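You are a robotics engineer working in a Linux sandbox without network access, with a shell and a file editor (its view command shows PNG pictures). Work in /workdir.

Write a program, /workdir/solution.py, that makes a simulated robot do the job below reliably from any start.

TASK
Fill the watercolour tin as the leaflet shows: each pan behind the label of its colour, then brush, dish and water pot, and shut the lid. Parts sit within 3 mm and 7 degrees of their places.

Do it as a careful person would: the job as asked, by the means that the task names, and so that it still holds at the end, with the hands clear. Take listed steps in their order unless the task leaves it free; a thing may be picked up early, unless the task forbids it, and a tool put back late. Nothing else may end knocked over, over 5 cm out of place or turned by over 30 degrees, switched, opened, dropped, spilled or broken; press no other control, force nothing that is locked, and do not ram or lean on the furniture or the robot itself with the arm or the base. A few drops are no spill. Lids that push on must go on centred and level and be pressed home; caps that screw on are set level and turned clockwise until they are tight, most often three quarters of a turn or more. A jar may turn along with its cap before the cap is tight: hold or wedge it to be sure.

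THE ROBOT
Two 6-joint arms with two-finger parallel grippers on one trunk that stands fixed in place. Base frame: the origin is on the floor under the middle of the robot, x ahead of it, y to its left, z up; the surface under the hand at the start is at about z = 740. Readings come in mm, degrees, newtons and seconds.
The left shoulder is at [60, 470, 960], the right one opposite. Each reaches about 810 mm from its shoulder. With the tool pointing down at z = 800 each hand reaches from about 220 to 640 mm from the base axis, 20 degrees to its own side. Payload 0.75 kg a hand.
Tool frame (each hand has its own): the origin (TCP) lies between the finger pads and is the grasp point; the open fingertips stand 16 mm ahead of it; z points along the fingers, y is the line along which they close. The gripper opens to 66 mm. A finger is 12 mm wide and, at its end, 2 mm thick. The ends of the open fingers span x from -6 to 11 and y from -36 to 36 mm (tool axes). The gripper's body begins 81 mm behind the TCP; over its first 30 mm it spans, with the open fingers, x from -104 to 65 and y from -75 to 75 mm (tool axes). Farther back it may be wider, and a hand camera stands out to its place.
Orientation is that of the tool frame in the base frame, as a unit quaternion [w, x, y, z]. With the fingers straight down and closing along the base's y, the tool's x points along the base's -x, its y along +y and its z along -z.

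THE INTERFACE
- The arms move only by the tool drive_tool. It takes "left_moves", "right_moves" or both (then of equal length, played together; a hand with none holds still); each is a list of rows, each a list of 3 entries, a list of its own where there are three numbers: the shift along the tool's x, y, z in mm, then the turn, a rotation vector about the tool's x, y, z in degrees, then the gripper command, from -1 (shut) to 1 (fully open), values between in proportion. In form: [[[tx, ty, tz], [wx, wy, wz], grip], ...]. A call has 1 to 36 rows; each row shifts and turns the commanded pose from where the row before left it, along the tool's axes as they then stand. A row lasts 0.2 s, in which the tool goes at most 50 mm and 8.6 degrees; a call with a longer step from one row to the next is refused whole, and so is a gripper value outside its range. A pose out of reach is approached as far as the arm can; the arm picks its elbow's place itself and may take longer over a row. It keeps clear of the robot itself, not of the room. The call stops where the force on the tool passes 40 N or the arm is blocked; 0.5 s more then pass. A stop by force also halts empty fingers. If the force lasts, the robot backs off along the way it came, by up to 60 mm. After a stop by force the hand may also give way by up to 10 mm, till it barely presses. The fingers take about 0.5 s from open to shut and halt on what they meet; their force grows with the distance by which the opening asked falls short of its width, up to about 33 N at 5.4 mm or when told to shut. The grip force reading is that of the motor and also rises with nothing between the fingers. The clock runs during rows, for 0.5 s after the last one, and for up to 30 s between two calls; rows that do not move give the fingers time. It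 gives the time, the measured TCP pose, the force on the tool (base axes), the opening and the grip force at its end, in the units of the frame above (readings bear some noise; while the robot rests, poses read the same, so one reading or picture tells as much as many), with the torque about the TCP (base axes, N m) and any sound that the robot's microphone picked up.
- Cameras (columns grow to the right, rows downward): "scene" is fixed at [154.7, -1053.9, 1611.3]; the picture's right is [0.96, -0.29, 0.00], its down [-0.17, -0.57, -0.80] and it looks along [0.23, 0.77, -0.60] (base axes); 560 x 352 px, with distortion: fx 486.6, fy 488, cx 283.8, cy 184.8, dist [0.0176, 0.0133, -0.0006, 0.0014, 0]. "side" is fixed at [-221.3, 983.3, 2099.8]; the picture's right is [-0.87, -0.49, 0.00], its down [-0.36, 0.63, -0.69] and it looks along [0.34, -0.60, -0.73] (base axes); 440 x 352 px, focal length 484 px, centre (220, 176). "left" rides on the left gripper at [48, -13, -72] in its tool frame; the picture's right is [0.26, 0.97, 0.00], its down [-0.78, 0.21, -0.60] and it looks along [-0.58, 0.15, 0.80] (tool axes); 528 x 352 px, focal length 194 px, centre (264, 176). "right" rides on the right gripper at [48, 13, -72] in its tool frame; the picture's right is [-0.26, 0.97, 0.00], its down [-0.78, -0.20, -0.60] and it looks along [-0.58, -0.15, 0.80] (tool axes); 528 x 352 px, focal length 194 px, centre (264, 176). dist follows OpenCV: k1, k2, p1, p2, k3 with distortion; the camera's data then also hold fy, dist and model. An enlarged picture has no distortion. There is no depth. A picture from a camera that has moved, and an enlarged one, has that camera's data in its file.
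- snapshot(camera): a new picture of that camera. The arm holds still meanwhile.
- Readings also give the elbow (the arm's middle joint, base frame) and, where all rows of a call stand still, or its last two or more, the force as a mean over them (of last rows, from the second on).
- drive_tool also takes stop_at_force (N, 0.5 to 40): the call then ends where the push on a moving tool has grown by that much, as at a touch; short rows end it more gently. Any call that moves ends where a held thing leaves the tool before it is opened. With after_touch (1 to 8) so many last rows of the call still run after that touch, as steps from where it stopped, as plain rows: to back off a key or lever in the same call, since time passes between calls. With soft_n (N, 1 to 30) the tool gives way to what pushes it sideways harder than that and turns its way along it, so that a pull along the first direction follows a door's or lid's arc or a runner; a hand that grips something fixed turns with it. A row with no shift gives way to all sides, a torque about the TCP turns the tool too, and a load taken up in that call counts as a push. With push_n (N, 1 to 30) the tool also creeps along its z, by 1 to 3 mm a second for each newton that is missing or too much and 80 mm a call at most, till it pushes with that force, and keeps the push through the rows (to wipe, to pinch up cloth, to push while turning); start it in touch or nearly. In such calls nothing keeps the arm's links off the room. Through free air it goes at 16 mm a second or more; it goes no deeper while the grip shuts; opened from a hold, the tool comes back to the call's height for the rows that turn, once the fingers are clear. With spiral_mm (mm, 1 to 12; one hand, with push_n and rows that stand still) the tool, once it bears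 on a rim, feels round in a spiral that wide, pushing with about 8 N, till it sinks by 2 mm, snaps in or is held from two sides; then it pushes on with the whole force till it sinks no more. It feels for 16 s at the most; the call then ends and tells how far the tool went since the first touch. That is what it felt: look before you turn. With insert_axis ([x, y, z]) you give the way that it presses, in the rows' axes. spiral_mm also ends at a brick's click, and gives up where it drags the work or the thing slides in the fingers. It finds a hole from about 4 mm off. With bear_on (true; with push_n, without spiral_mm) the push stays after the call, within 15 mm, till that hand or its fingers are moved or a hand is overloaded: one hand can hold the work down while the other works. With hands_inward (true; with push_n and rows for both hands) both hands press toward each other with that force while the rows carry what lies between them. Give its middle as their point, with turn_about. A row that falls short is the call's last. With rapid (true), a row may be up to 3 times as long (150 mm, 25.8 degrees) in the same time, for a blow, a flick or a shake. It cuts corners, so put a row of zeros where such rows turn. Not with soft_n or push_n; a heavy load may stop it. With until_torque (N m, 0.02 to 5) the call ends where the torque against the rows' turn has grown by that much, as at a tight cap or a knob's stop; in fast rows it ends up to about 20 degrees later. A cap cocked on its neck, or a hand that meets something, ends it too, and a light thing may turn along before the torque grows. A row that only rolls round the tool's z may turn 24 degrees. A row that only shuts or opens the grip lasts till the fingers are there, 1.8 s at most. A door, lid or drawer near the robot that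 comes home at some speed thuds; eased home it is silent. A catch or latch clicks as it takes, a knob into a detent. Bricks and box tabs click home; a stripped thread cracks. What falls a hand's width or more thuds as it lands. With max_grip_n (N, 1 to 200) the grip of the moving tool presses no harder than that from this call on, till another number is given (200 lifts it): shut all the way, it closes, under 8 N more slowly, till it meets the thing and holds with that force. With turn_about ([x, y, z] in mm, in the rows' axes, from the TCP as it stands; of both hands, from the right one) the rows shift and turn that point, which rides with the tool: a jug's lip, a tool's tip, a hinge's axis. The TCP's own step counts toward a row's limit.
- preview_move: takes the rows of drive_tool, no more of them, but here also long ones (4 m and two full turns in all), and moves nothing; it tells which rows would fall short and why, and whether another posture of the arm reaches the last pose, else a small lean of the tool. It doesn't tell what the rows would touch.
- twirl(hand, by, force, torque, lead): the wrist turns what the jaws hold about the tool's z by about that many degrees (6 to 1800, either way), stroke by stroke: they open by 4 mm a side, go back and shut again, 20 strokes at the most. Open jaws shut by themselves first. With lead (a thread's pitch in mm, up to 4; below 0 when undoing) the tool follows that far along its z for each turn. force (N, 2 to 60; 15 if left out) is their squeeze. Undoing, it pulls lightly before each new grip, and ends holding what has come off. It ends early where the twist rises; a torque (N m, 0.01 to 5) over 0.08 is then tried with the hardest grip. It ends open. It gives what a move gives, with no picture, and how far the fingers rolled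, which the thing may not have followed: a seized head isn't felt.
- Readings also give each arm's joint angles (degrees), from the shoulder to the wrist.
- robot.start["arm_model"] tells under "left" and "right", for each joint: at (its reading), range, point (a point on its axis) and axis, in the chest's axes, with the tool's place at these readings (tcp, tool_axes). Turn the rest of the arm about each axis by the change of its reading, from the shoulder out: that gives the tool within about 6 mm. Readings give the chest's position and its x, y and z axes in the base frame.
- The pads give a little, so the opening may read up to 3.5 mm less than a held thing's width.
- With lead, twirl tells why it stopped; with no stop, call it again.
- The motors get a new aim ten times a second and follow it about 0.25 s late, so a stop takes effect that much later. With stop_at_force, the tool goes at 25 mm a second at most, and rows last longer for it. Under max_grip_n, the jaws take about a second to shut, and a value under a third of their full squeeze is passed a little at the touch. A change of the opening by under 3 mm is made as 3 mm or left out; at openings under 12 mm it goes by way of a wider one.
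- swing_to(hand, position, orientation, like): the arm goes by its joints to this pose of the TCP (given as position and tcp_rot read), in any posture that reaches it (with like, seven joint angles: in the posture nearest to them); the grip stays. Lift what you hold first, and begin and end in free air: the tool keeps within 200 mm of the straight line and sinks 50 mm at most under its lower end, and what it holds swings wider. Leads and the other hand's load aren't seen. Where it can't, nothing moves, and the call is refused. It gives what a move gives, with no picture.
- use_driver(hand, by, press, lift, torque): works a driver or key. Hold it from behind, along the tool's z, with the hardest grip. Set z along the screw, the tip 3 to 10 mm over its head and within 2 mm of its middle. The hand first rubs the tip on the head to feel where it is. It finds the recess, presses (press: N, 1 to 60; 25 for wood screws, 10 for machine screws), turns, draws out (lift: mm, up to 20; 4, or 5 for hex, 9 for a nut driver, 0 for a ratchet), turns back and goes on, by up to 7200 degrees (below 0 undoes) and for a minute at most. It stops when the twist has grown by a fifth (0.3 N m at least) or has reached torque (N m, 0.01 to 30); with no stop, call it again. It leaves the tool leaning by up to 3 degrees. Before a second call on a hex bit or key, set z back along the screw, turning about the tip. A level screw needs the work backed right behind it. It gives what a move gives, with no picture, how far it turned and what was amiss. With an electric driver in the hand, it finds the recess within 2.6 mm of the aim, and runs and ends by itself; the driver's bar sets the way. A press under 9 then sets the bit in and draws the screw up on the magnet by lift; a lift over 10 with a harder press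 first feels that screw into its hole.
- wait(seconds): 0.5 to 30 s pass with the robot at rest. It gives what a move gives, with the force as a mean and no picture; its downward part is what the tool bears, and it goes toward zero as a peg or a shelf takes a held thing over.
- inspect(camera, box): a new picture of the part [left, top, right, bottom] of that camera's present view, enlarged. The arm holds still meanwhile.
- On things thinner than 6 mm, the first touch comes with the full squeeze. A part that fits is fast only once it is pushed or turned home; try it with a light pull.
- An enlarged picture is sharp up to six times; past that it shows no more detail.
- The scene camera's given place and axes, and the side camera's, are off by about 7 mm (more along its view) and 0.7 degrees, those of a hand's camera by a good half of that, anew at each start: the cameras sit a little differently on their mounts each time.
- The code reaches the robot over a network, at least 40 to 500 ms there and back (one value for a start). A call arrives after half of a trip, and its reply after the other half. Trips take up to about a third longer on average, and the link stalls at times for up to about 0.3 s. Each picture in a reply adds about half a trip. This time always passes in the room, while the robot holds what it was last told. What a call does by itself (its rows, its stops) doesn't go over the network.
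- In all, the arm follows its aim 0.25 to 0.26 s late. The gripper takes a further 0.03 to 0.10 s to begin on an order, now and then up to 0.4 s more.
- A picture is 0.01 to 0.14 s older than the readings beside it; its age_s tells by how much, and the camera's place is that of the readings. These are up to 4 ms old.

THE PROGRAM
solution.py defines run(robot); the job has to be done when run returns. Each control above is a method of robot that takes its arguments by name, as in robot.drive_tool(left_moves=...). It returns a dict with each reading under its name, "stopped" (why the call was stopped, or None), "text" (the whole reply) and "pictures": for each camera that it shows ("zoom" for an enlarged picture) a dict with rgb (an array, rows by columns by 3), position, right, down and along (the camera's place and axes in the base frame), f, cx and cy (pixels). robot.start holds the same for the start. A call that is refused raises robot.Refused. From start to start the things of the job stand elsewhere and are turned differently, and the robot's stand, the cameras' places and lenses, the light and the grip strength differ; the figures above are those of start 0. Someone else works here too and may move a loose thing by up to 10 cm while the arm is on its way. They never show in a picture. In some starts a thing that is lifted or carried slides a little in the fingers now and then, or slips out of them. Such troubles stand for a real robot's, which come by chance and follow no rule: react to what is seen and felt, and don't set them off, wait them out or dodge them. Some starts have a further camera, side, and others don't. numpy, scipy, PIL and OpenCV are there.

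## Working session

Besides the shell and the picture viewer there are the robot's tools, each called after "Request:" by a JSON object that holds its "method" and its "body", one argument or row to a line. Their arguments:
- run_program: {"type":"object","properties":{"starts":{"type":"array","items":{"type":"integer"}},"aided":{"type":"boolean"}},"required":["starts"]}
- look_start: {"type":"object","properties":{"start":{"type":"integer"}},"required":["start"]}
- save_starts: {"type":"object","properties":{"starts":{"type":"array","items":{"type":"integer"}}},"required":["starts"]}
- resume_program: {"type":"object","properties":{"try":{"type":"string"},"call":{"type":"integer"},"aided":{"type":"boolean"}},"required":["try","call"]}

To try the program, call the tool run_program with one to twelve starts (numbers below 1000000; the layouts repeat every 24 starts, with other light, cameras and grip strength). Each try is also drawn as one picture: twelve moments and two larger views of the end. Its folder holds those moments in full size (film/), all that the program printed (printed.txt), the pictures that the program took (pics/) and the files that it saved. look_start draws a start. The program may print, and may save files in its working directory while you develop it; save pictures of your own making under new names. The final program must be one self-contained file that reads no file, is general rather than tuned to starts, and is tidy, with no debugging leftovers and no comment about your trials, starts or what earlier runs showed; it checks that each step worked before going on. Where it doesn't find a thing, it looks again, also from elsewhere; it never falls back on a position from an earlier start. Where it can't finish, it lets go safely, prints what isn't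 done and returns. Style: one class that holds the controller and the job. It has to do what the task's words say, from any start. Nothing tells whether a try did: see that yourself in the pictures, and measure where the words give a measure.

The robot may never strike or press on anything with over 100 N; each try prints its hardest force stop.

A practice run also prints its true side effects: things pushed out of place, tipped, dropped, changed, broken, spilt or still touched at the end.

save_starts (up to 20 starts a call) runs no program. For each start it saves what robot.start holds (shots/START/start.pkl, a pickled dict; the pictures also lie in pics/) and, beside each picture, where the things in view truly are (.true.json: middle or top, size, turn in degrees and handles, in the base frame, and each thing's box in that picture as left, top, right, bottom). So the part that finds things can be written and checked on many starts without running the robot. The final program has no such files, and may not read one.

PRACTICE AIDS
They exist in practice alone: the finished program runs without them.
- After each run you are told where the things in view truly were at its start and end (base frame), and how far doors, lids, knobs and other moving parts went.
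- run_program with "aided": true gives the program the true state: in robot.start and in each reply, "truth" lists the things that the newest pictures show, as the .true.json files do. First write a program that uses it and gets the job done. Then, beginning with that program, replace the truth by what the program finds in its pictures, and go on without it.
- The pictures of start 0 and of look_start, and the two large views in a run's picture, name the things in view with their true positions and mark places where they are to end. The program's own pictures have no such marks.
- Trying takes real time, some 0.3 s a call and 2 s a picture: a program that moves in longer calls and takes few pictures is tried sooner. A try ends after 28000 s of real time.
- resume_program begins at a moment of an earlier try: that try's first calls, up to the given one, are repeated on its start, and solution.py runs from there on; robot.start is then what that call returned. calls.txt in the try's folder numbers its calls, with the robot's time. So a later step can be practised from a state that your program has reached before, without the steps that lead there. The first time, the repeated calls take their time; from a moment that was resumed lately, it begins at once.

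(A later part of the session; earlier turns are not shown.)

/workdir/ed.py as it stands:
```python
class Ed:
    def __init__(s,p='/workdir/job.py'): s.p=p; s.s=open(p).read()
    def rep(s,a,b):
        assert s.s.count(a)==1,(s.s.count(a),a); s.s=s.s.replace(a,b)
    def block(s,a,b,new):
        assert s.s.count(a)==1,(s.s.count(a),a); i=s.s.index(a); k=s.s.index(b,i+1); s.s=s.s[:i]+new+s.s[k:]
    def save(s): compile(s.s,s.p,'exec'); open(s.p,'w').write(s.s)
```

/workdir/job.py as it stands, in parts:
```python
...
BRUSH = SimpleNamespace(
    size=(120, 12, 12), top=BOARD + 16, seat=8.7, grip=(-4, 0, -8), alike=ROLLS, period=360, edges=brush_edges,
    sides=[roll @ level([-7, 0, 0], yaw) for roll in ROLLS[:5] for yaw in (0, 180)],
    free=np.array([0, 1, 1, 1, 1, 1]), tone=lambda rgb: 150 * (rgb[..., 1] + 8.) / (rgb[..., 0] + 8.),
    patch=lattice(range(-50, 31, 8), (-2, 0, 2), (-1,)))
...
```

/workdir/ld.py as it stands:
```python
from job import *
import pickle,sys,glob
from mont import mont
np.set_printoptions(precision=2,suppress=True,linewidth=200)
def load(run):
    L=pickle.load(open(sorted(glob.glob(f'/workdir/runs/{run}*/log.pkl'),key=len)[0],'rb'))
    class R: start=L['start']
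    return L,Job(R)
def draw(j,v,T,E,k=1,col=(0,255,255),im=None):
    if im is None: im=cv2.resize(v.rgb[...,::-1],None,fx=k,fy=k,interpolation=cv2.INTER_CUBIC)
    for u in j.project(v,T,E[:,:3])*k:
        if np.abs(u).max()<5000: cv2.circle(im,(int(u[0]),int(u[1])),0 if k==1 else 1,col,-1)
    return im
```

```bash
cd /workdir && python3 - <<'E'
from ed import Ed
e=Ed()
e.rep("+ .8 * abs(side[0, 3] - kind.sides[0][0, 3])","+ 1.1 * abs(side[0, 3] - kind.sides[0][0, 3])")
e.rep("""        things = []
        for thing in sorted(found, key=lambda thing: thing.doubt):
            others = [other.pose for other in things] + [self.tin @ part.slot for part in self.parts if part.seated]
            if all(norm((thing.pose - other)[:2, 3]) > 23 for other in others):
                things.append(thing)
""","""        things, taken = [], [self.tin @ part.slot for part in self.parts if part.seated]
        for thing in sorted(found, key=lambda thing: thing.doubt):
            others = [other.pose for other in things] + taken * (thing.kind is not BRUSH)
            if all(norm((thing.pose - other)[:2, 3]) > 23 for other in others):
                things.append(thing)
""")
e.save()
E
awk 'length>120' job.py; cat replan.py | head -60; cat dev/stub.py; cat devbase.py
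```

```text
from ld import *
import devbase,time,os,importlib.util
spec=importlib.util.spec_from_file_location('old','dev/job_v7.py'); old=importlib.util.module_from_spec(spec); spec.loader.exec_module(old)
def prep(M,L,c):
    class R: start=L['start']
    j=M.Job(R); devbase.Dev.restore(j,c); return j
def best(j,p):
    r=j.plan(p,[])
    if r[0]>35: r=j.plan(p,j.free_spots(p))
    return r
f=lambda r:f"{r[0]:.0f} {r[1].name} t{tilt_of(r[2]):.0f} y{yaw_of(r[2]):.0f} x{r[2][0,3]:.0f} {r[3]}" if r[1] else 'none'
for run in sys.argv[1:]:
    L,_=load(run); T=open(glob.glob(f'runs/{run}')[0]+'/trace.txt').read().split('\n'); n=0; tt=0
    for l in T:
        if 'INSTALL' in l:
            k=int(l[1:].split()[0]); name=l.split()[-1]; out=[]
            import job
            for M in (old,job):
                j=prep(M,L,L['points'][k]); p=[p for p in j.parts if p.name==name][0]; p.tries=0
                if p.pose is None and run.endswith('115'): p.pose=level([432,268,762],84)
                if p.pose is None: break
                t=time.time(); out.append(f(best(j,p))); t=time.time()-t
            if out:
                n+=1; tt=max(tt,t)
                if out[0].split()[1:5]!=out[1].split()[1:5] or out[1].split()[-1] in('35.0','19','54.0'): print(run,k,name,'|',out[0],'|',out[1])
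    print(run,n,f'{tt:.1f}s')
import sys; sys.path.insert(0,'/workdir')
from devbase import *
def run(robot): main(robot)
from job import *
from devrun import *
import traceback,sys,time,copy,glob
def rel(A,B): D=inv(A)@B; return f'{D[:3,3].round(1)} {turn_of(D).round(1)}'
def tr(P,n):
    if n not in P.truth or 'tin' not in P.truth: return ''
    t=P.truth[n]; tin=P.truth['tin']; T=level(tin['centre'][:2]+[0],tin['yaw'])
    return f"TRUE {t['centre']} tilt {t['tilt']} off {(carry(inv(T),t['centre'])[:2]-SLOTS[n]).round(1)} dyaw {(t['yaw']-tin['yaw']+45)%90-45} tin {tin['centre'][:2]} {tin['yaw']}"
class Dev(Job):
    def __init__(s,robot):
        s.moves=[]; s.views=[]; s.tag=''; s.f=open('trace.txt','w'); super().__init__(robot)
    def say(s,*a): print(f'[{s.robot.n} v{len(s.views)-1} {s.robot.last.get("clock",0):.0f}s]',*a,file=s.f,flush=True)
    steps=None
    def ease(s,arm,g,*a,**k):
        q=arm.joints.copy(); e=super().ease(arm,g,*a,**k); s.moves.append((arm.name,q,arm.joints.copy(),g,e,arm.lag.copy(),sys._getframe(1).f_code.co_name))
        f=s.robot.last[arm.name+'_contact_force']; t=s.robot.last['text']; snd=' '.join(l for l in t.split('\n') if 'click' in l or 'thud' in l or 'sound' in l)
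        if s.steps is not None: s.steps.append(f'({e[0]:.1f} {e[1]:.1f} {e[2]:.1f}|{f[2]:.0f}{snd})')
        else: s.say('  ease',sys._getframe(1).f_code.co_name,f'z{g[2,3]:.1f}',e.round(1),f,snd)
        return e
    def look(s,arm,*a,**k):
        v=super().look(arm,*a,**k); v.arm=arm.name; v.truth=dict(s.robot.truth); v.tag=s.tag+' '+sys._getframe(1+(sys._getframe(1).f_code.co_name=='look_at')).f_code.co_name; v.call=s.robot.n; v.fits=[]; v.calls=[]; s.views.append(v); return v
    def fit(s,view,image,guess,start,edges,*a):
        r=super().fit(view,image,guess,start,edges,*a); s.lastfit=r
        if hasattr(view,'fits'): view.fits.append((r[0],edges))
        return r
    def search(s,*a): r=super().search(*a); s.lastscore=r[1]; return r
    def match(s,view,kind,guess,spread,pivot=None,*a):
        r=super().match(view,kind,guess,spread,pivot,*a); p,h,sh=s.lastfit
        view.calls.append(('part',[n for n,x in KINDS.items() if x is kind][0],guess,spread,pivot,r))
        s.say('  part',sys._getframe(2).f_code.co_name,h,round(sh,2),round(float(s.lastscore),2),rel(guess,r[0]),f'z{r[0][2,3]:.1f}'); return r
    def lower(s,arm,g,c,l):
        s.steps=[]; h=super().lower(arm,g,c,l); s.say('  lower',round(h,1),'last',round(l,1),' '.join(s.steps)); s.steps=None; return h
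    def see_tin(s,view,*a,**k):
        g=s.tin; r=super().see_tin(view,*a,**k); p,h,sh=s.lastfit
        view.calls.append(('tin',[(x.seated,x.rest) for x in s.parts],g,a,k,r))
        s.say('  tin',sys._getframe(1).f_code.co_name,'OK' if r is not None else 'FAIL',h,round(sh,2),round(float(s.lastscore),2),rel(g,r) if r is not None else '',f'z{p[2,3]:.1f} tilt{tilt_of(p):.1f}'); return r
    def calibrate_eye(s,arm): r=super().calibrate_eye(arm); s.say('eye',arm.name,r[0],r[1][:3,3].round(1)); return r
    def calibrate(s,arm): s.tag='cal'; super().calibrate(arm); s.say('offsets',arm.offset.round(1),arm.white); s.tag='scan'
    def scan(s,*a):
        super().scan(*a); s.say('scan',' '.join(f'{p.name}:{p.pose[0,3]:.0f},{p.pose[1,3]:.0f},{yaw_of(p.pose):.0f}/{colour_misfit(p.colour,p.paint):.0f}' for p in s.parts if p.pose is not None and not p.seated))
    def plan(s,part,spots):
        t=time.time(); r=super().plan(part,spots); s.say(' plan',len(spots),round(r[0],1),r[1] and (r[1].name,round(tilt_of(r[2])),round(yaw_of(r[2]))),r[3],f'{time.time()-t:.1f}s'); return r
    limit=2200
    def scan_at(s,*a):
        if s.robot.last.get('clock',0)>s.limit: raise SystemError('too long')
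        return super().scan_at(*a)
    def install(s,part): s.tag=part.name; s.say('INSTALL',part.name); s.checkpoint(); super().install(part)
    def raise_lid(s): s.tag='lid'; s.say('RAISE'); super().raise_lid()
    def press_lid(s): s.tag='lid'; s.say('PRESS'); super().press_lid(); s.say('PRESSED',s.pressed)
    def close_lid(s): s.tag='lid'; s.say('CLOSE'); s.checkpoint(); super().close_lid()
    def review(s): s.tag='review'; s.say('REVIEW'); s.checkpoint(); super().review()
    def prepare(s): super().prepare(); s.say('BASE',[rel(np.eye(4),inv(s.tin)@a.base@s.tin) for a in s.arms])
    def see_face(s,view):
        t=time.time(); r=super().see_face(view); s.say('  face',r is not None,s.lastfit[1:],f'{time.time()-t:.1f}s'); return r
    def survey_tin(s,arm):
        r=super().survey_tin(arm); T=s.robot.truth
        s.say('SURVEY',arm.name,s.tin[:3,3].round(1),round(yaw_of(s.tin),1),'lid',round(s.lid_angle,1),'TRUE',*((T['tin']['centre'],T['tin']['yaw'],T.get('lid',{}).get('now')) if 'tin' in T else ())); return r
    points=None
    def checkpoint(s):
        if s.points is None: s.points={}
        strip=lambda o,*k:{a:copy.deepcopy(b) for a,b in vars(o).items() if a not in k}
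        s.points[s.robot.n]=dict(parts=[strip(p,'kind') for p in s.parts],arms=[dict(strip(a,'part'),part=a.part and a.part.name) for a in s.arms],arm=s.arm.name,
            job={k:getattr(s,k) for k in ('tin','surveyed','mat','lid_angle','shut','ready','full','pressed')})
    def restore(s,c):
        for p,d in zip(s.parts,c['parts']): vars(p).update(d)
        for a,d in zip(s.arms,c['arms']): vars(a).update(d); a.part=a.part and [p for p in s.parts if p.name==a.part][0]
        vars(s).update(c['job']); s.arm=[a for a in s.arms if a.name==c['arm']][0]
    def slide(s,part): s.say('SLIDE'); super().slide(part)
    def is_home(s,part,l):
        r=Job.is_home(part,l)
        if l<10: s.say(' HOME' if r else ' NOT HOME',part.name,rel(part.slot,part.rest),tr(s.robot,part.name))
        return r
    def let_go(s,arm):
        n=s.robot.n; z=s.hand(arm)[2,3]; h=inv(s.tin@arm.part.slot)@s.hand(arm)@arm.hold; t=tilt_of(s.hand(arm)); super().let_go(arm); s.say('  LETGO calls',s.robot.n-n,'rose',round(s.hand(arm)[2,3]-z,1),'at',h[:3,3].round(1),f'tilt {t:.0f}')
    def back_off(s): s.say('TROUBLE',sys.exc_info()[1],s.arm.opening); super().back_off()
KINDS=dict(PAN=PAN,DISH=DISH,POT=POT,BRUSH=BRUSH,PALE_PAN=PALE_PAN)
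def main(robot,exp=lambda j,P:j.run(),cls=Dev,resume=None):
    P=Proxy(robot); t=time.time()
    if resume:
        P.old=pickle.load(open(f'/workdir/runs/{resume[0]}/log.pkl','rb')); P.start=P.old['start']; P.n=resume[1]
    j=cls(P)
    if resume and resume[1] in (P.old.get('points') or {}): j.restore(P.old['points'][resume[1]])
    try: exp(j,P)
    except Exception: traceback.print_exc(file=sys.stdout)
    for a in j.arms: a.part=None
    P.save(moves=j.moves,views=j.views,arms=j.arms,points=j.points)
    print(f'real {time.time()-t:.0f}s cpu {time.process_time():.0f}s')
_print=print
def quiet():
    import job; seen={}
    def p(*a):
        k=' '.join(map(str,a)); seen[k]=seen.get(k,0)+1
        if seen[k]<=2: _print(k)
    job.print=p
quiet()
class Dropper(Dev):
    """practice only: lets a carried part go at a random moment"""
    rate=.3; only=None; seed=0
    def __init__(s,robot):
        super().__init__(robot); s.rng=np.random.default_rng(int(abs(robot.start['left_position'][0])*10+abs(robot.start['right_position'][1])*100+np.sum(robot.start['pictures']['scene']['rgb'][0]))+s.seed); s.when=None; s.dropped={}
    def fetch(s,part):
        n=s.dropped.get(part.name,0)
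        s.when=None if n or s.rng.random()>(s.only or {}).get(part.name,s.rate) else int(s.rng.choice([0,1,2],p=[.25,.6,.15]))
        super().fetch(part)
    def move(s,arm,*g,**k):
        s.armed=False
        if arm.part and s.when is not None:
            s.armed=s.when==0; s.when=s.when-1 if s.when else None
        super().move(arm,*g,**k)
    armed=False
    def drive(s,arm,commands,rest=0):
        if not(s.armed and arm.part): return super().drive(arm,commands,rest)
        s.armed=False; s.dropped[arm.part.name]=1; k=int(s.rng.integers(1,len(commands)-1)); w=s.width(arm.part.kind,arm.hold)
        f=s.robot.drive_tool
        def g(**kw):
            rows=kw[arm.name+'_moves']
            for r in rows[k:k+2]: r[2]=(w+5)/33-1
            kw[arm.name+'_moves']=rows+[[[0,0,0],[0,0,0],-1.]]*3
            del s.robot.drive_tool
            return f(**kw)
        s.robot.drive_tool=g
        s.say('DROP',arm.part.name,k,len(commands),(inv(s.tin)@commands[k])[:3,3].round())
        super().drive(arm,commands,rest)
    def find(s,part):
        super().find(part); s.say('FOUND',part.name,part.pose[:3,3].round(),round(yaw_of(part.pose)),tr(s.robot,part.name))
```

```bash
cd /workdir && ls runs | tail -14; timeout 560 python3 replan.py $(ls runs | grep ^044 | grep -E '115|107|110')
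```

```text
043_start98
043_start99
044_start107
044_start108
044_start109
044_start110
044_start111
044_start112
044_start113
044_start114
044_start115
044_start120
044_start121
044_start122
044_start107 16 0.6s
044_start110 19 0.7s
044_start115 184 yellow | 27 left t0 y-0 x0 True | 16 left t0 y180 x10 40.0
044_start115 196 yellow | 25 left t0 y-0 x0 True | 16 left t0 y180 x10 40.0
044_start115 208 yellow | 26 left t0 y-0 x0 True | 16 left t0 y180 x10 40.0
044_start115 220 yellow | 25 left t0 y-0 x0 True | 16 left t0 y180 x10 40.0
044_start115 232 yellow | 23 left t0 y180 x0 True | 16 left t0 y180 x10 40.0
044_start115 21 0.6s
```

```bash
cd /workdir && cp job.py dev/job_v8.py && cp dev/stub.py solution.py
```

```text
(no output)
```

Request:
{"method": "run_program", "body": {
  "starts": [123,124,125,126,127,128,135,136,137,138,139,129],
  "aided": true
}}

```text
start 123: the program ran to its end; ended at 898 s after 549 calls; force stops 0; side effects: none; picture: runs/045_start123/film.png
truly, at the start (base frame, mm): watercolour tin middle [425.0, -3.0, 747.0], turned -100.0 degrees; teal refill pan middle [393.0, 298.0, 756.0], turned -87.0 degrees; red refill pan middle [398.0, 214.0, 756.0], turned -87.0 degrees; white refill pan middle [446.0, 299.0, 756.0], turned 98.0 degrees; yellow refill pan middle [460.0, 218.0, 756.0], turned -87.0 degrees; brown refill pan middle [517.0, 305.0, 756.0], turned -87.0 degrees; pink refill pan middle [522.0, 221.0, 756.0], turned -87.0 degrees; blue refill pan middle [579.0, 309.0, 756.0], turned -87.0 degrees; orange refill pan middle [580.0, 242.0, 756.0], turned 10.0 degrees; green refill pan middle [373.0, -216.0, 756.0], turned -93.0 degrees; purple refill pan middle [369.0, -300.0, 756.0], turned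 -93.0 degrees; travel brush middle [557.0, -262.0, 760.0], turned -2.0 degrees; small blue dish middle [471.0, -208.0, 756.0], turned 155.0 degrees; little water pot middle [457.0, -304.0, 758.0], turned -93.0 degrees; pan board middle [488.0, 261.0, 744.0], turned -87.0 degrees; brush board middle [464.0, -263.0, 749.0], turned -93.0 degrees
truly, at the end (base frame, mm): watercolour tin middle [426.0, -3.0, 747.0], turned -100.0 degrees; teal refill pan middle [435.0, 47.0, 751.0], turned -100.0 degrees; red refill pan middle [381.0, 5.0, 751.0], turned -100.0 degrees; white refill pan middle [407.0, -103.0, 751.0], turned 80.0 degrees; yellow refill pan middle [399.0, 105.0, 751.0], turned -101.0 degrees; brown refill pan middle [416.0, -53.0, 751.0], turned -101.0 degrees; pink refill pan middle [372.0, -46.0, 751.0], turned -100.0 degrees; blue refill pan middle [444.0, 97.0, 751.0], turned -100.0 degrees; orange refill pan middle [390.0, 55.0, 751.0], turned 80.0 degrees; green refill pan middle [425.0, -3.0, 751.0], turned -101.0 degrees; purple refill pan middle [363.0, -95.0, 751.0], turned -100.0 degrees; travel brush middle [489.0, 46.0, 753.0], turned 170.0 degrees; small blue dish middle [470.0, -54.0, 751.0], turned 80.0 degrees; little water pot middle [460.0, -110.0, 753.0], turned -133.0 degrees; folded yellow t-shirt middle [431.0, 561.0, 792.0], turned -90.0 degrees; folded yellow t-shirt middle [437.0, 555.0, 771.0], turned -89.0 degrees
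truly, parts that move: watercolour tin lid turns from 0 (shut) to 135 (open) degrees: 135 at the start, -0 to 135 on the way, -0 at the end
Done.
real 743s cpu 75s

start 124: the program ran to its end; ended at 820 s after 575 calls; force stops 0; side effects: none; picture: runs/045_start124/film.png
truly, at the start (base frame, mm): watercolour tin middle [435.0, -159.0, 747.0], turned -88.0 degrees; teal refill pan middle [317.0, 168.0, 756.0], turned -55.0 degrees; red refill pan middle [312.0, 84.0, 756.0], turned -103.0 degrees; white refill pan middle [392.0, 152.0, 756.0], turned -103.0 degrees; yellow refill pan middle [373.0, 70.0, 756.0], turned -103.0 degrees; brown refill pan middle [452.0, 137.0, 756.0], turned -103.0 degrees; pink refill pan middle [433.0, 56.0, 756.0], turned -103.0 degrees; blue refill pan middle [527.0, 131.0, 756.0], turned -53.0 degrees; orange refill pan middle [493.0, 42.0, 756.0], turned -103.0 degrees; green refill pan middle [391.0, -366.0, 756.0], turned -93.0 degrees; purple refill pan middle [386.0, -449.0, 756.0], turned -93.0 degrees; travel brush middle [574.0, -412.0, 760.0], turned -2.0 degrees; small blue dish middle [479.0, -370.0, 756.0], turned -93.0 degrees; little water pot middle [461.0, -438.0, 758.0], turned -100.0 degrees; pan board middle [412.0, 104.0, 744.0], turned -103.0 degrees; watercolour tin lid middle [581.0, -153.0, 802.0], turned to 135.0 degrees (shut 0.0, open 135.0)
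truly, at the end (base frame, mm): watercolour tin middle [437.0, -157.0, 747.0], turned -88.0 degrees; teal refill pan middle [434.0, -107.0, 751.0], turned 92.0 degrees; red refill pan middle [391.0, -159.0, 751.0], turned -88.0 degrees; white refill pan middle [440.0, -259.0, 751.0], turned 92.0 degrees; yellow refill pan middle [387.0, -58.0, 751.0], turned -87.0 degrees; brown refill pan middle [438.0, -208.0, 751.0], turned 92.0 degrees; pink refill pan middle [393.0, -210.0, 751.0], turned -88.0 degrees; blue refill pan middle [432.0, -56.0, 751.0], turned -88.0 degrees; orange refill pan middle [389.0, -108.0, 751.0], turned -88.0 degrees; green refill pan middle [436.0, -157.0, 751.0], turned -88.0 degrees; purple refill pan middle [395.0, -260.0, 751.0], turned -88.0 degrees; travel brush middle [487.0, -96.0, 753.0], turned 2.0 degrees; small blue dish middle [491.0, -197.0, 751.0], turned 92.0 degrees; little water pot middle [494.0, -254.0, 753.0], turned -99.0 degrees; folded yellow t-shirt middle [431.0, 411.0, 792.0], turned -90.0 degrees; folded yellow t-shirt middle [437.0, 405.0, 771.0], turned -89.0 degrees
truly, parts that move: watercolour tin lid turns from 0 (shut) to 135 (open) degrees: 135 at the start, -0 to 135 on the way, -0 at the end
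Done.
real 724s cpu 73s

start 125: the program ran to its end; ended at 890 s after 612 calls; force stops 0; side effects: none; picture: runs/045_start125/film.png
truly, at the start (base frame, mm): watercolour tin middle [496.0, -10.0, 747.0], turned -85.0 degrees; teal refill pan middle [314.0, 281.0, 756.0], turned -77.0 degrees; red refill pan middle [334.0, 199.0, 756.0], turned -77.0 degrees; white refill pan middle [365.0, 312.0, 756.0], turned 3.0 degrees; yellow refill pan middle [394.0, 214.0, 756.0], turned -77.0 degrees; brown refill pan middle [435.0, 310.0, 756.0], turned -77.0 degrees; pink refill pan middle [454.0, 228.0, 756.0], turned -77.0 degrees; blue refill pan middle [495.0, 324.0, 756.0], turned -77.0 degrees; orange refill pan middle [515.0, 243.0, 756.0], turned -77.0 degrees; green refill pan middle [354.0, -222.0, 756.0], turned -176.0 degrees; purple refill pan middle [371.0, -321.0, 756.0], turned -90.0 degrees; travel brush middle [557.0, -273.0, 760.0], turned 1.0 degrees; small blue dish middle [458.0, -237.0, 756.0], turned -90.0 degrees; little water pot middle [459.0, -321.0, 758.0], turned -90.0 degrees; pan board middle [415.0, 262.0, 744.0], turned -77.0 degrees; brush board middle [464.0, -279.0, 749.0], turned -90.0 degrees
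truly, at the end (base frame, mm): watercolour tin middle [495.0, -13.0, 747.0], turned -85.0 degrees; teal refill pan middle [490.0, 37.0, 751.0], turned -85.0 degrees; red refill pan middle [449.0, -17.0, 751.0], turned -85.0 degrees; white refill pan middle [502.0, -114.0, 751.0], turned -85.0 degrees; yellow refill pan middle [441.0, 84.0, 751.0], turned -85.0 degrees; brown refill pan middle [498.0, -63.0, 751.0], turned -85.0 degrees; pink refill pan middle [453.0, -67.0, 751.0], turned -85.0 degrees; blue refill pan middle [485.0, 88.0, 751.0], turned -85.0 degrees; orange refill pan middle [445.0, 34.0, 751.0], turned -85.0 degrees; green refill pan middle [494.0, -13.0, 751.0], turned -85.0 degrees; purple refill pan middle [458.0, -118.0, 751.0], turned -85.0 degrees; travel brush middle [542.0, 51.0, 753.0], turned 5.0 degrees; small blue dish middle [550.0, -51.0, 751.0], turned -86.0 degrees; little water pot middle [555.0, -107.0, 753.0], turned -116.0 degrees; folded yellow t-shirt middle [431.0, 561.0, 792.0], turned -90.0 degrees; folded yellow t-shirt middle [437.0, 555.0, 771.0], turned -89.0 degrees
truly, parts that move: watercolour tin lid turns from 0 (shut) to 135 (open) degrees: 135 at the start, -0 to 135 on the way, -0 at the end
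Done.
real 744s cpu 82s

start 126: the program ran to its end; ended at 1140 s after 648 calls; force stops 0; side effects: none; picture: runs/045_start126/film.png
truly, at the start (base frame, mm): watercolour tin middle [485.0, 0.0, 747.0], turned -105.0 degrees; teal refill pan middle [317.0, 314.0, 756.0], turned -90.0 degrees; red refill pan middle [318.0, 230.0, 756.0], turned -90.0 degrees; white refill pan middle [379.0, 314.0, 756.0], turned -90.0 degrees; yellow refill pan middle [380.0, 230.0, 756.0], turned -90.0 degrees; brown refill pan middle [441.0, 314.0, 756.0], turned -90.0 degrees; pink refill pan middle [442.0, 230.0, 756.0], turned -90.0 degrees; blue refill pan middle [503.0, 314.0, 756.0], turned -90.0 degrees; orange refill pan middle [500.0, 214.0, 756.0], turned 132.0 degrees; green refill pan middle [351.0, -228.0, 756.0], turned -86.0 degrees; purple refill pan middle [356.0, -312.0, 756.0], turned -86.0 degrees; travel brush middle [539.0, -254.0, 760.0], turned 5.0 degrees; small blue dish middle [457.0, -240.0, 756.0], turned 157.0 degrees; little water pot middle [444.0, -307.0, 758.0], turned -86.0 degrees; brush board middle [446.0, -265.0, 749.0], turned -86.0 degrees; pan board middle [411.0, 272.0, 744.0], turned -90.0 degrees
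truly, at the end (base frame, mm): watercolour tin middle [488.0, 1.0, 747.0], turned -105.0 degrees; teal refill pan middle [500.0, 51.0, 751.0], turned -105.0 degrees; red refill pan middle [443.0, 13.0, 751.0], turned -105.0 degrees; white refill pan middle [461.0, -94.0, 754.0], turned -107.0 degrees; yellow refill pan middle [469.0, 111.0, 751.0], turned -105.0 degrees; brown refill pan middle [473.0, -47.0, 751.0], turned -105.0 degrees; pink refill pan middle [430.0, -36.0, 751.0], turned 75.0 degrees; blue refill pan middle [513.0, 100.0, 751.0], turned -105.0 degrees; orange refill pan middle [456.0, 63.0, 751.0], turned 74.0 degrees; green refill pan middle [487.0, 2.0, 751.0], turned -105.0 degrees; purple refill pan middle [417.0, -84.0, 751.0], turned -105.0 degrees; travel brush middle [554.0, 47.0, 753.0], turned 165.0 degrees; small blue dish middle [528.0, -52.0, 751.0], turned -105.0 degrees; little water pot middle [513.0, -107.0, 753.0], turned -131.0 degrees; folded yellow t-shirt middle [431.0, 561.0, 792.0], turned -90.0 degrees; folded yellow t-shirt middle [437.0, 555.0, 771.0], turned -89.0 degrees
truly, parts that move: watercolour tin lid turns from 0 (shut) to 135 (open) degrees: 135 at the start, -0 to 135 on the way, -0 at the end
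Done.
real 879s cpu 91s

start 127: the program ran to its end; ended at 990 s after 599 calls; force stops 0; side effects: none; picture: runs/045_start127/film.png
truly, at the start (base frame, mm): watercolour tin middle [480.0, -5.0, 747.0], turned -95.0 degrees; teal refill pan middle [431.0, 316.0, 756.0], turned -97.0 degrees; red refill pan middle [422.0, 233.0, 756.0], turned -97.0 degrees; white refill pan middle [493.0, 309.0, 756.0], turned -97.0 degrees; yellow refill pan middle [483.0, 226.0, 756.0], turned -97.0 degrees; brown refill pan middle [555.0, 302.0, 756.0], turned -97.0 degrees; pink refill pan middle [545.0, 219.0, 756.0], turned -97.0 degrees; blue refill pan middle [621.0, 277.0, 756.0], turned -59.0 degrees; orange refill pan middle [607.0, 212.0, 756.0], turned -97.0 degrees; green refill pan middle [457.0, -209.0, 756.0], turned 41.0 degrees; purple refill pan middle [452.0, -322.0, 756.0], turned 175.0 degrees; travel brush middle [628.0, -272.0, 760.0], turned -3.0 degrees; small blue dish middle [532.0, -228.0, 756.0], turned -94.0 degrees; little water pot middle [526.0, -312.0, 758.0], turned -94.0 degrees; pan board middle [519.0, 264.0, 744.0], turned -97.0 degrees; watercolour tin lid middle [626.0, -17.0, 802.0], turned to 135.0 degrees (shut 0.0, open 135.0)
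truly, at the end (base frame, mm): watercolour tin middle [482.0, -4.0, 747.0], turned -95.0 degrees; teal refill pan middle [485.0, 46.0, 751.0], turned -95.0 degrees; red refill pan middle [436.0, -1.0, 751.0], turned -95.0 degrees; white refill pan middle [473.0, -105.0, 751.0], turned -95.0 degrees; yellow refill pan middle [445.0, 100.0, 751.0], turned -95.0 degrees; brown refill pan middle [477.0, -54.0, 751.0], turned -95.0 degrees; pink refill pan middle [432.0, -51.0, 751.0], turned -95.0 degrees; blue refill pan middle [489.0, 97.0, 751.0], turned -94.0 degrees; orange refill pan middle [440.0, 50.0, 751.0], turned -95.0 degrees; green refill pan middle [481.0, -4.0, 751.0], turned 85.0 degrees; purple refill pan middle [428.0, -101.0, 751.0], turned -94.0 degrees; travel brush middle [538.0, 51.0, 753.0], turned 175.0 degrees; small blue dish middle [530.0, -50.0, 751.0], turned -95.0 degrees; little water pot middle [527.0, -107.0, 753.0], turned -129.0 degrees; folded yellow t-shirt middle [481.0, 561.0, 792.0], turned -90.0 degrees; folded yellow t-shirt middle [487.0, 555.0, 771.0], turned -89.0 degrees
truly, parts that move: watercolour tin lid turns from 0 (shut) to 135 (open) degrees: 135 at the start, -0 to 135 on the way, -0 at the end
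Done.
real 791s cpu 85s

start 128: the program ran to its end; ended at 1000 s after 581 calls; force stops 0; side effects: none; picture: runs/045_start128/film.png
truly, at the start (base frame, mm): watercolour tin middle [446.0, -154.0, 747.0], turned -84.0 degrees; teal refill pan middle [329.0, 164.0, 756.0], turned -85.0 degrees; red refill pan middle [337.0, 80.0, 756.0], turned -85.0 degrees; white refill pan middle [391.0, 170.0, 756.0], turned -85.0 degrees; yellow refill pan middle [399.0, 86.0, 756.0], turned -85.0 degrees; brown refill pan middle [456.0, 190.0, 756.0], turned 27.0 degrees; pink refill pan middle [461.0, 92.0, 756.0], turned -85.0 degrees; blue refill pan middle [514.0, 182.0, 756.0], turned -85.0 degrees; orange refill pan middle [522.0, 98.0, 756.0], turned -85.0 degrees; green refill pan middle [330.0, -382.0, 756.0], turned -85.0 degrees; purple refill pan middle [338.0, -465.0, 756.0], turned -85.0 degrees; travel brush middle [519.0, -401.0, 760.0], turned 6.0 degrees; small blue dish middle [435.0, -387.0, 756.0], turned 141.0 degrees; little water pot middle [438.0, -468.0, 758.0], turned 139.0 degrees; pan board middle [426.0, 131.0, 744.0], turned -85.0 degrees; brush board middle [427.0, -415.0, 749.0], turned -85.0 degrees
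truly, at the end (base frame, mm): watercolour tin middle [446.0, -152.0, 747.0], turned -84.0 degrees; teal refill pan middle [440.0, -102.0, 751.0], turned 97.0 degrees; red refill pan middle [400.0, -157.0, 751.0], turned -85.0 degrees; white refill pan middle [456.0, -253.0, 751.0], turned 96.0 degrees; yellow refill pan middle [390.0, -56.0, 751.0], turned -84.0 degrees; brown refill pan middle [451.0, -202.0, 751.0], turned 96.0 degrees; pink refill pan middle [405.0, -208.0, 751.0], turned 96.0 degrees; blue refill pan middle [435.0, -50.0, 751.0], turned -84.0 degrees; orange refill pan middle [395.0, -107.0, 751.0], turned -84.0 degrees; green refill pan middle [445.0, -153.0, 751.0], turned -84.0 degrees; purple refill pan middle [411.0, -258.0, 751.0], turned 96.0 degrees; travel brush middle [492.0, -87.0, 753.0], turned -174.0 degrees; small blue dish middle [502.0, -189.0, 751.0], turned -84.0 degrees; little water pot middle [508.0, -245.0, 753.0], turned 144.0 degrees; folded yellow t-shirt middle [431.0, 411.0, 792.0], turned -90.0 degrees; folded yellow t-shirt middle [437.0, 405.0, 771.0], turned -89.0 degrees
truly, parts that move: watercolour tin lid turns from 0 (shut) to 135 (open) degrees: 135 at the start, -0 to 135 on the way, -0 at the end
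Done.
real 784s cpu 76s

start 135: the program ran to its end; ended at 784 s after 510 calls; force stops 0; side effects: none; picture: runs/045_start135/film.png
truly, at the start (base frame, mm): watercolour tin middle [403.0, 54.0, 747.0], turned -110.0 degrees; teal refill pan middle [310.0, 360.0, 756.0], turned 21.0 degrees; red refill pan middle [324.0, 276.0, 756.0], turned -93.0 degrees; white refill pan middle [390.0, 357.0, 756.0], turned -93.0 degrees; yellow refill pan middle [386.0, 274.0, 756.0], turned -93.0 degrees; brown refill pan middle [452.0, 355.0, 756.0], turned -93.0 degrees; pink refill pan middle [448.0, 271.0, 756.0], turned -93.0 degrees; blue refill pan middle [510.0, 338.0, 756.0], turned 171.0 degrees; orange refill pan middle [510.0, 268.0, 756.0], turned -93.0 degrees; green refill pan middle [313.0, -185.0, 756.0], turned -89.0 degrees; purple refill pan middle [324.0, -281.0, 756.0], turned 179.0 degrees; travel brush middle [499.0, -220.0, 760.0], turned 2.0 degrees; small blue dish middle [398.0, -204.0, 756.0], turned 145.0 degrees; little water pot middle [415.0, -280.0, 758.0], turned -91.0 degrees; brush board middle [406.0, -226.0, 749.0], turned -89.0 degrees; pan board middle [419.0, 314.0, 744.0], turned -93.0 degrees
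truly, at the end (base frame, mm): watercolour tin middle [404.0, 55.0, 747.0], turned -110.0 degrees; teal refill pan middle [420.0, 103.0, 751.0], turned -110.0 degrees; red refill pan middle [361.0, 71.0, 751.0], turned -110.0 degrees; white refill pan middle [369.0, -41.0, 751.0], turned -110.0 degrees; yellow refill pan middle [395.0, 166.0, 751.0], turned -109.0 degrees; brown refill pan middle [386.0, 7.0, 751.0], turned -110.0 degrees; pink refill pan middle [344.0, 23.0, 751.0], turned -110.0 degrees; blue refill pan middle [438.0, 150.0, 751.0], turned -110.0 degrees; orange refill pan middle [378.0, 118.0, 751.0], turned -110.0 degrees; green refill pan middle [403.0, 56.0, 751.0], turned -110.0 degrees; purple refill pan middle [326.0, -24.0, 751.0], turned -110.0 degrees; travel brush middle [474.0, 94.0, 753.0], turned 160.0 degrees; small blue dish middle [439.0, -3.0, 751.0], turned -110.0 degrees; little water pot middle [420.0, -55.0, 753.0], turned -141.0 degrees; teal letter peg middle [407.0, -567.0, 762.0], turned -90.0 degrees; folded yellow t-shirt middle [381.0, 611.0, 792.0], turned -90.0 degrees
truly, parts that move: watercolour tin lid turns from 0 (shut) to 135 (open) degrees: 135 at the start, 0 to 135 on the way, -0 at the end
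Done.
real 686s cpu 73s

start 136: the program ran to its end; ended at 1166 s after 657 calls; force stops 0; side effects: none; picture: runs/045_start136/film.png
truly, at the start (base frame, mm): watercolour tin middle [489.0, 6.0, 747.0], turned -74.0 degrees; teal refill pan middle [314.0, 312.0, 756.0], turned -81.0 degrees; red refill pan middle [313.0, 240.0, 756.0], turned -45.0 degrees; white refill pan middle [375.0, 322.0, 756.0], turned -81.0 degrees; yellow refill pan middle [388.0, 239.0, 756.0], turned -81.0 degrees; brown refill pan middle [436.0, 332.0, 756.0], turned -81.0 degrees; pink refill pan middle [450.0, 249.0, 756.0], turned -81.0 degrees; blue refill pan middle [511.0, 357.0, 756.0], turned 136.0 degrees; orange refill pan middle [525.0, 249.0, 756.0], turned 81.0 degrees; green refill pan middle [372.0, -219.0, 756.0], turned -91.0 degrees; purple refill pan middle [369.0, -291.0, 756.0], turned 121.0 degrees; travel brush middle [558.0, -260.0, 760.0], turned 0.0 degrees; small blue dish middle [460.0, -221.0, 756.0], turned -91.0 degrees; little water pot middle [458.0, -305.0, 758.0], turned -91.0 degrees; pan board middle [412.0, 285.0, 744.0], turned -81.0 degrees; watercolour tin lid middle [629.0, 46.0, 802.0], turned to 135.0 degrees (shut 0.0, open 135.0)
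truly, at the end (base frame, mm): watercolour tin middle [513.0, 45.0, 747.0], turned -66.0 degrees; teal refill pan middle [491.0, 91.0, 751.0], turned -66.0 degrees; red refill pan middle [470.0, 25.0, 751.0], turned -66.0 degrees; white refill pan middle [553.0, -49.0, 751.0], turned -66.0 degrees; yellow refill pan middle [429.0, 118.0, 751.0], turned -66.0 degrees; brown refill pan middle [532.0, -3.0, 751.0], turned -66.0 degrees; pink refill pan middle [490.0, -21.0, 751.0], turned 114.0 degrees; blue refill pan middle [470.0, 137.0, 751.0], turned 114.0 degrees; orange refill pan middle [449.0, 72.0, 751.0], turned -66.0 degrees; green refill pan middle [511.0, 44.0, 751.0], turned -66.0 degrees; purple refill pan middle [511.0, -67.0, 751.0], turned 114.0 degrees; travel brush middle [536.0, 121.0, 753.0], turned 24.0 degrees; small blue dish middle [578.0, 27.0, 751.0], turned -66.0 degrees; little water pot middle [600.0, -25.0, 753.0], turned -66.0 degrees; folded yellow t-shirt middle [431.0, 561.0, 792.0], turned -90.0 degrees; folded yellow t-shirt middle [437.0, 555.0, 771.0], turned -89.0 degrees
truly, parts that move: watercolour tin lid turns from 0 (shut) to 135 (open) degrees: 135 at the start, -0 to 135 on the way, -0 at the end
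Done.
real 879s cpu 89s

start 137: the program ran to its end; ended at 1060 s after 566 calls; force stops 0; side effects: none; picture: runs/045_start137/film.png
truly, at the start (base frame, mm): watercolour tin middle [460.0, -65.0, 747.0], turned -83.0 degrees; teal refill pan middle [368.0, 291.0, 756.0], turned -100.0 degrees; red refill pan middle [382.0, 192.0, 756.0], turned -88.0 degrees; white refill pan middle [441.0, 279.0, 756.0], turned -88.0 degrees; yellow refill pan middle [444.0, 195.0, 756.0], turned -88.0 degrees; brown refill pan middle [494.0, 291.0, 756.0], turned -47.0 degrees; pink refill pan middle [506.0, 197.0, 756.0], turned -88.0 degrees; blue refill pan middle [565.0, 284.0, 756.0], turned -88.0 degrees; orange refill pan middle [568.0, 200.0, 756.0], turned -88.0 degrees; green refill pan middle [365.0, -279.0, 756.0], turned -93.0 degrees; purple refill pan middle [361.0, -363.0, 756.0], turned -93.0 degrees; travel brush middle [549.0, -326.0, 760.0], turned -2.0 degrees; small blue dish middle [453.0, -284.0, 756.0], turned -93.0 degrees; little water pot middle [449.0, -368.0, 758.0], turned -93.0 degrees; pan board middle [474.0, 238.0, 744.0], turned -88.0 degrees; brush board middle [456.0, -326.0, 749.0], turned -93.0 degrees
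truly, at the end (base frame, mm): watercolour tin middle [463.0, -67.0, 747.0], turned -82.0 degrees; teal refill pan middle [455.0, -17.0, 751.0], turned -82.0 degrees; red refill pan middle [417.0, -73.0, 751.0], turned -82.0 degrees; white refill pan middle [475.0, -168.0, 751.0], turned -82.0 degrees; yellow refill pan middle [403.0, 28.0, 751.0], turned -82.0 degrees; brown refill pan middle [468.0, -116.0, 751.0], turned -82.0 degrees; pink refill pan middle [424.0, -123.0, 751.0], turned -82.0 degrees; blue refill pan middle [447.0, 34.0, 751.0], turned -83.0 degrees; orange refill pan middle [410.0, -23.0, 751.0], turned -82.0 degrees; green refill pan middle [462.0, -66.0, 751.0], turned 98.0 degrees; purple refill pan middle [430.0, -174.0, 751.0], turned -83.0 degrees; travel brush middle [506.0, -1.0, 753.0], turned 8.0 degrees; small blue dish middle [520.0, -101.0, 751.0], turned -82.0 degrees; little water pot middle [528.0, -158.0, 753.0], turned -86.0 degrees; folded yellow t-shirt middle [431.0, 511.0, 792.0], turned -90.0 degrees; folded yellow t-shirt middle [437.0, 505.0, 771.0], turned -89.0 degrees
truly, parts that move: watercolour tin lid turns from 0 (shut) to 135 (open) degrees: 135 at the start, -0 to 135 on the way, -0 at the end
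Done.
real 810s cpu 91s

start 138: the program ran to its end; ended at 856 s after 563 calls; force stops 0; side effects: none; picture: runs/045_start138/film.png
truly, at the start (base frame, mm): watercolour tin middle [448.0, 57.0, 747.0], turned -91.0 degrees; teal refill pan middle [338.0, 350.0, 756.0], turned -82.0 degrees; red refill pan middle [349.0, 267.0, 756.0], turned -82.0 degrees; white refill pan middle [399.0, 358.0, 756.0], turned -82.0 degrees; yellow refill pan middle [410.0, 275.0, 756.0], turned -82.0 degrees; brown refill pan middle [461.0, 367.0, 756.0], turned -82.0 degrees; pink refill pan middle [472.0, 283.0, 756.0], turned -82.0 degrees; blue refill pan middle [515.0, 357.0, 756.0], turned -7.0 degrees; orange refill pan middle [533.0, 291.0, 756.0], turned -82.0 degrees; green refill pan middle [314.0, -160.0, 756.0], turned -94.0 degrees; purple refill pan middle [308.0, -244.0, 756.0], turned -94.0 degrees; travel brush middle [497.0, -211.0, 760.0], turned -3.0 degrees; small blue dish middle [420.0, -182.0, 756.0], turned 176.0 degrees; little water pot middle [395.0, -250.0, 758.0], turned -94.0 degrees; brush board middle [404.0, -209.0, 749.0], turned -94.0 degrees; pan board middle [435.0, 321.0, 744.0], turned -82.0 degrees
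truly, at the end (base frame, mm): watercolour tin middle [449.0, 57.0, 747.0], turned -91.0 degrees; teal refill pan middle [449.0, 107.0, 751.0], turned -91.0 degrees; red refill pan middle [402.0, 58.0, 751.0], turned -91.0 degrees; white refill pan middle [446.0, -45.0, 751.0], turned -92.0 degrees; yellow refill pan middle [405.0, 158.0, 751.0], turned -91.0 degrees; brown refill pan middle [447.0, 5.0, 751.0], turned -91.0 degrees; pink refill pan middle [401.0, 6.0, 751.0], turned -91.0 degrees; blue refill pan middle [449.0, 158.0, 751.0], turned -91.0 degrees; orange refill pan middle [403.0, 109.0, 751.0], turned -91.0 degrees; green refill pan middle [447.0, 56.0, 751.0], turned -91.0 degrees; travel brush middle [503.0, 115.0, 753.0], turned -1.0 degrees; small blue dish middle [500.0, 13.0, 751.0], turned -91.0 degrees; little water pot middle [500.0, -43.0, 753.0], turned -126.0 degrees; folded yellow t-shirt middle [381.0, 611.0, 792.0], turned -90.0 degrees; teal letter peg middle [407.0, -567.0, 762.0], turned -90.0 degrees; folded yellow t-shirt middle [387.0, 605.0, 771.0], turned -89.0 degrees
truly, parts that move: watercolour tin lid turns from 0 (shut) to 135 (open) degrees: 135 at the start, -0 to 135 on the way, -0 at the end
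Done.
real 728s cpu 77s

start 139: the program ran to its end; ended at 898 s after 549 calls; force stops 0; side effects: none; picture: runs/045_start139/film.png
truly, at the start (base frame, mm): watercolour tin middle [463.0, -5.0, 747.0], turned -85.0 degrees; teal refill pan middle [350.0, 336.0, 756.0], turned -98.0 degrees; red refill pan middle [340.0, 237.0, 756.0], turned -5.0 degrees; white refill pan middle [411.0, 327.0, 756.0], turned -98.0 degrees; yellow refill pan middle [399.0, 244.0, 756.0], turned -98.0 degrees; brown refill pan middle [473.0, 319.0, 756.0], turned -98.0 degrees; pink refill pan middle [461.0, 236.0, 756.0], turned -98.0 degrees; blue refill pan middle [534.0, 310.0, 756.0], turned -98.0 degrees; orange refill pan middle [522.0, 227.0, 756.0], turned -98.0 degrees; green refill pan middle [366.0, -222.0, 756.0], turned -97.0 degrees; purple refill pan middle [355.0, -306.0, 756.0], turned -97.0 degrees; travel brush middle [546.0, -283.0, 760.0], turned -6.0 degrees; small blue dish middle [465.0, -252.0, 756.0], turned -24.0 degrees; little water pot middle [443.0, -317.0, 758.0], turned -97.0 degrees; brush board middle [453.0, -276.0, 749.0], turned -97.0 degrees; pan board middle [436.0, 281.0, 744.0], turned -98.0 degrees
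truly, at the end (base frame, mm): watercolour tin middle [466.0, -6.0, 747.0], turned -85.0 degrees; teal refill pan middle [460.0, 45.0, 751.0], turned -85.0 degrees; red refill pan middle [420.0, -10.0, 751.0], turned -85.0 degrees; white refill pan middle [474.0, -106.0, 751.0], turned -85.0 degrees; yellow refill pan middle [411.0, 92.0, 751.0], turned -85.0 degrees; brown refill pan middle [469.0, -56.0, 751.0], turned 95.0 degrees; pink refill pan middle [424.0, -60.0, 751.0], turned -85.0 degrees; blue refill pan middle [456.0, 95.0, 751.0], turned -85.0 degrees; orange refill pan middle [415.0, 41.0, 751.0], turned -85.0 degrees; green refill pan middle [465.0, -5.0, 751.0], turned -85.0 degrees; purple refill pan middle [429.0, -110.0, 751.0], turned -85.0 degrees; travel brush middle [512.0, 58.0, 753.0], turned 5.0 degrees; small blue dish middle [522.0, -42.0, 751.0], turned -85.0 degrees; little water pot middle [527.0, -99.0, 753.0], turned -123.0 degrees; folded yellow t-shirt middle [431.0, 561.0, 792.0], turned -90.0 degrees; folded yellow t-shirt middle [437.0, 555.0, 771.0], turned -89.0 degrees
truly, parts that move: watercolour tin lid turns from 0 (shut) to 135 (open) degrees: 135 at the start, -0 to 135 on the way, -0 at the end
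Done.
real 767s cpu 86s

start 129: the program ran to its end; ended at 888 s after 544 calls; force stops 0; side effects: none; picture: runs/045_start129/film.png
truly, at the start (base frame, mm): watercolour tin middle [416.0, -58.0, 747.0], turned -94.0 degrees; teal refill pan middle [371.0, 243.0, 756.0], turned -80.0 degrees; red refill pan middle [387.0, 160.0, 756.0], turned -80.0 degrees; white refill pan middle [432.0, 254.0, 756.0], turned -80.0 degrees; yellow refill pan middle [443.0, 187.0, 756.0], turned 122.0 degrees; brown refill pan middle [493.0, 265.0, 756.0], turned -80.0 degrees; pink refill pan middle [509.0, 182.0, 756.0], turned -80.0 degrees; blue refill pan middle [554.0, 276.0, 756.0], turned -80.0 degrees; orange refill pan middle [570.0, 194.0, 756.0], turned -80.0 degrees; green refill pan middle [379.0, -289.0, 756.0], turned -86.0 degrees; purple refill pan middle [385.0, -373.0, 756.0], turned -86.0 degrees; travel brush middle [567.0, -313.0, 760.0], turned 5.0 degrees; small blue dish middle [461.0, -263.0, 756.0], turned -57.0 degrees; little water pot middle [484.0, -367.0, 758.0], turned 144.0 degrees; watercolour tin lid middle [561.0, -67.0, 802.0], turned to 135.0 degrees (shut 0.0, open 135.0); brush board middle [474.0, -325.0, 749.0], turned -86.0 degrees
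truly, at the end (base frame, mm): watercolour tin middle [419.0, -57.0, 747.0], turned -93.0 degrees; teal refill pan middle [421.0, -6.0, 751.0], turned -93.0 degrees; red refill pan middle [373.0, -54.0, 751.0], turned -93.0 degrees; white refill pan middle [412.0, -158.0, 751.0], turned -93.0 degrees; yellow refill pan middle [378.0, 47.0, 751.0], turned 87.0 degrees; brown refill pan middle [414.0, -107.0, 751.0], turned -93.0 degrees; pink refill pan middle [369.0, -105.0, 751.0], turned -93.0 degrees; blue refill pan middle [423.0, 45.0, 751.0], turned -93.0 degrees; orange refill pan middle [375.0, -3.0, 751.0], turned -93.0 degrees; green refill pan middle [418.0, -56.0, 751.0], turned -93.0 degrees; purple refill pan middle [367.0, -155.0, 751.0], turned -93.0 degrees; travel brush middle [475.0, 0.0, 753.0], turned -3.0 degrees; small blue dish middle [469.0, -101.0, 751.0], turned -93.0 degrees; little water pot middle [465.0, -158.0, 753.0], turned 141.0 degrees; folded yellow t-shirt middle [431.0, 511.0, 792.0], turned -90.0 degrees; folded yellow t-shirt middle [437.0, 505.0, 771.0], turned -89.0 degrees
truly, parts that move: watercolour tin lid turns from 0 (shut) to 135 (open) degrees: 135 at the start, -0 to 135 on the way, -0 at the end
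Done.
real 747s cpu 76s
```

```bash
cd /workdir && cat summ.py | head -40; python3 summ.py 045 2>&1 | tail -80
```

```text
import sys,glob,re,numpy as np
for d in sorted(glob.glob(f'runs/{sys.argv[1]}_start*'),key=lambda s:int(s.split('start')[1])):
    T=open(d+'/trace.txt').read().split('\n')
    rv=[i for i,l in enumerate(T) if 'REVIEW' in l]
    offs={}
    for l in T[rv[-1] if rv else 0:]:
        m=re.search(r'HOME (\w+) .*off \[(.*?)\] dyaw (\S+)',l)
        if m: offs[m[1]]=(np.hypot(*map(float,m[2].split())),float(m[3]))
    print(d,'max off',max(((round(v[0],1),k) for k,v in offs.items()),default=None),'brush',offs.get('brush'),'installs',sum('INSTALL' in l for l in T),'lowers',sum(' lower ' in l and 'last' in l for l in T),'tinfail',sum('FAIL' in l for l in T))
    for l in T:
        if re.search('TROUBLE|NOT HOME',l): print('   ',l[:200])
runs/045_start123 max off (np.float64(2.2), 'blue') brush (np.float64(1.9235384061671343), 0.0) installs 16 lowers 30 tinfail 0
runs/045_start124 max off (np.float64(1.8), 'pot') brush (np.float64(0.9486832980505138), 0.0) installs 18 lowers 32 tinfail 0
runs/045_start125 max off (np.float64(1.6), 'yellow') brush (np.float64(0.7211102550927978), 0.0) installs 19 lowers 34 tinfail 0
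runs/045_start126 max off (np.float64(3.0), 'white') brush (np.float64(0.5), 0.0) installs 20 lowers 36 tinfail 1
    [143 v47 270s]  NOT HOME green [-1.   0.7  0.8] [-0.6  4.6  0.2] TRUE [484.0, 1.0, 751.0] tilt 0 off [0.3 0.8] dyaw 0.0 tin [485.0, 1.0] -105.0
    [441 v128 756s]  NOT HOME white [-1.3  0.7  2.3] [ 0.2  1.  -1.6] TRUE [460.0, -94.0, 754.0] tilt 8 off [-3.   0.3] dyaw -3.0 tin [487.0, 1.0] -105.0
runs/045_start127 max off (np.float64(2.1), 'pot') brush (np.float64(0.894427190999916), 1.0) installs 19 lowers 32 tinfail 1
runs/045_start128 max off (np.float64(1.3), 'yellow') brush (np.float64(0.7615773105863908), 0.0) installs 19 lowers 32 tinfail 0
    [549 v167 923s]  NOT HOME red [ 2.9 -0.  -2. ] [-0.5  1.7 -0.5] TRUE [400.0, -157.0, 751.0] tilt 0 off [-0.8  0.6] dyaw -1.0 tin [446.0, -153.0] -84.0
runs/045_start129 max off (np.float64(1.2), 'purple') brush (np.float64(1.118033988749895), 0.0) installs 17 lowers 30 tinfail 0
    [424 v123 679s]  NOT HOME brush [2.  0.6 0.3] [ 0.   0.3 -0. ] TRUE [473.0, -2.0, 753.0] tilt 90 off [2.3 0.2] dyaw 0.0 tin [418.0, -57.0] -93.0
    [426 v124 682s]  NOT HOME brush [2.  0.6 0.2] [0.  0.3 0. ] TRUE [473.0, -2.0, 753.0] tilt 90 off [2.3 0.2] dyaw 0.0 tin [418.0, -57.0] -93.0
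runs/045_start135 max off (np.float64(1.6), 'pot') brush (np.float64(1.4317821063276353), 0.0) installs 15 lowers 28 tinfail 0
runs/045_start136 max off (np.float64(1.6), 'brush') brush (np.float64(1.5811388300841898), 9.0) installs 21 lowers 35 tinfail 1
runs/045_start137 max off (np.float64(1.4), 'green') brush (np.float64(0.7), 0.0) installs 17 lowers 31 tinfail 0
    [283 v84 528s]  NOT HOME red [-2.6  0.6 -0. ] [ 0.3 -6.6 -0.2] TRUE [416.0, -74.0, 751.0] tilt 0 off [1.3 0.3] dyaw 0.0 tin [462.0, -67.0] -83.0
runs/045_start138 max off (np.float64(1.3), 'teal') brush (np.float64(0.282842712474619), 0.0) installs 18 lowers 31 tinfail 0
    [533 v163 790s]  NOT HOME orange [ 4.2 -0.2 -0.5] [-0.1  0.2  0.2] TRUE [403.0, 109.0, 751.0] tilt 0 off [-0.3 -0.1] dyaw 0.0 tin [449.0, 57.0] -91.0
runs/045_start139 max off (np.float64(1.3), 'pot') brush (np.float64(0.565685424949238), 0.0) installs 17 lowers 30 tinfail 0
```

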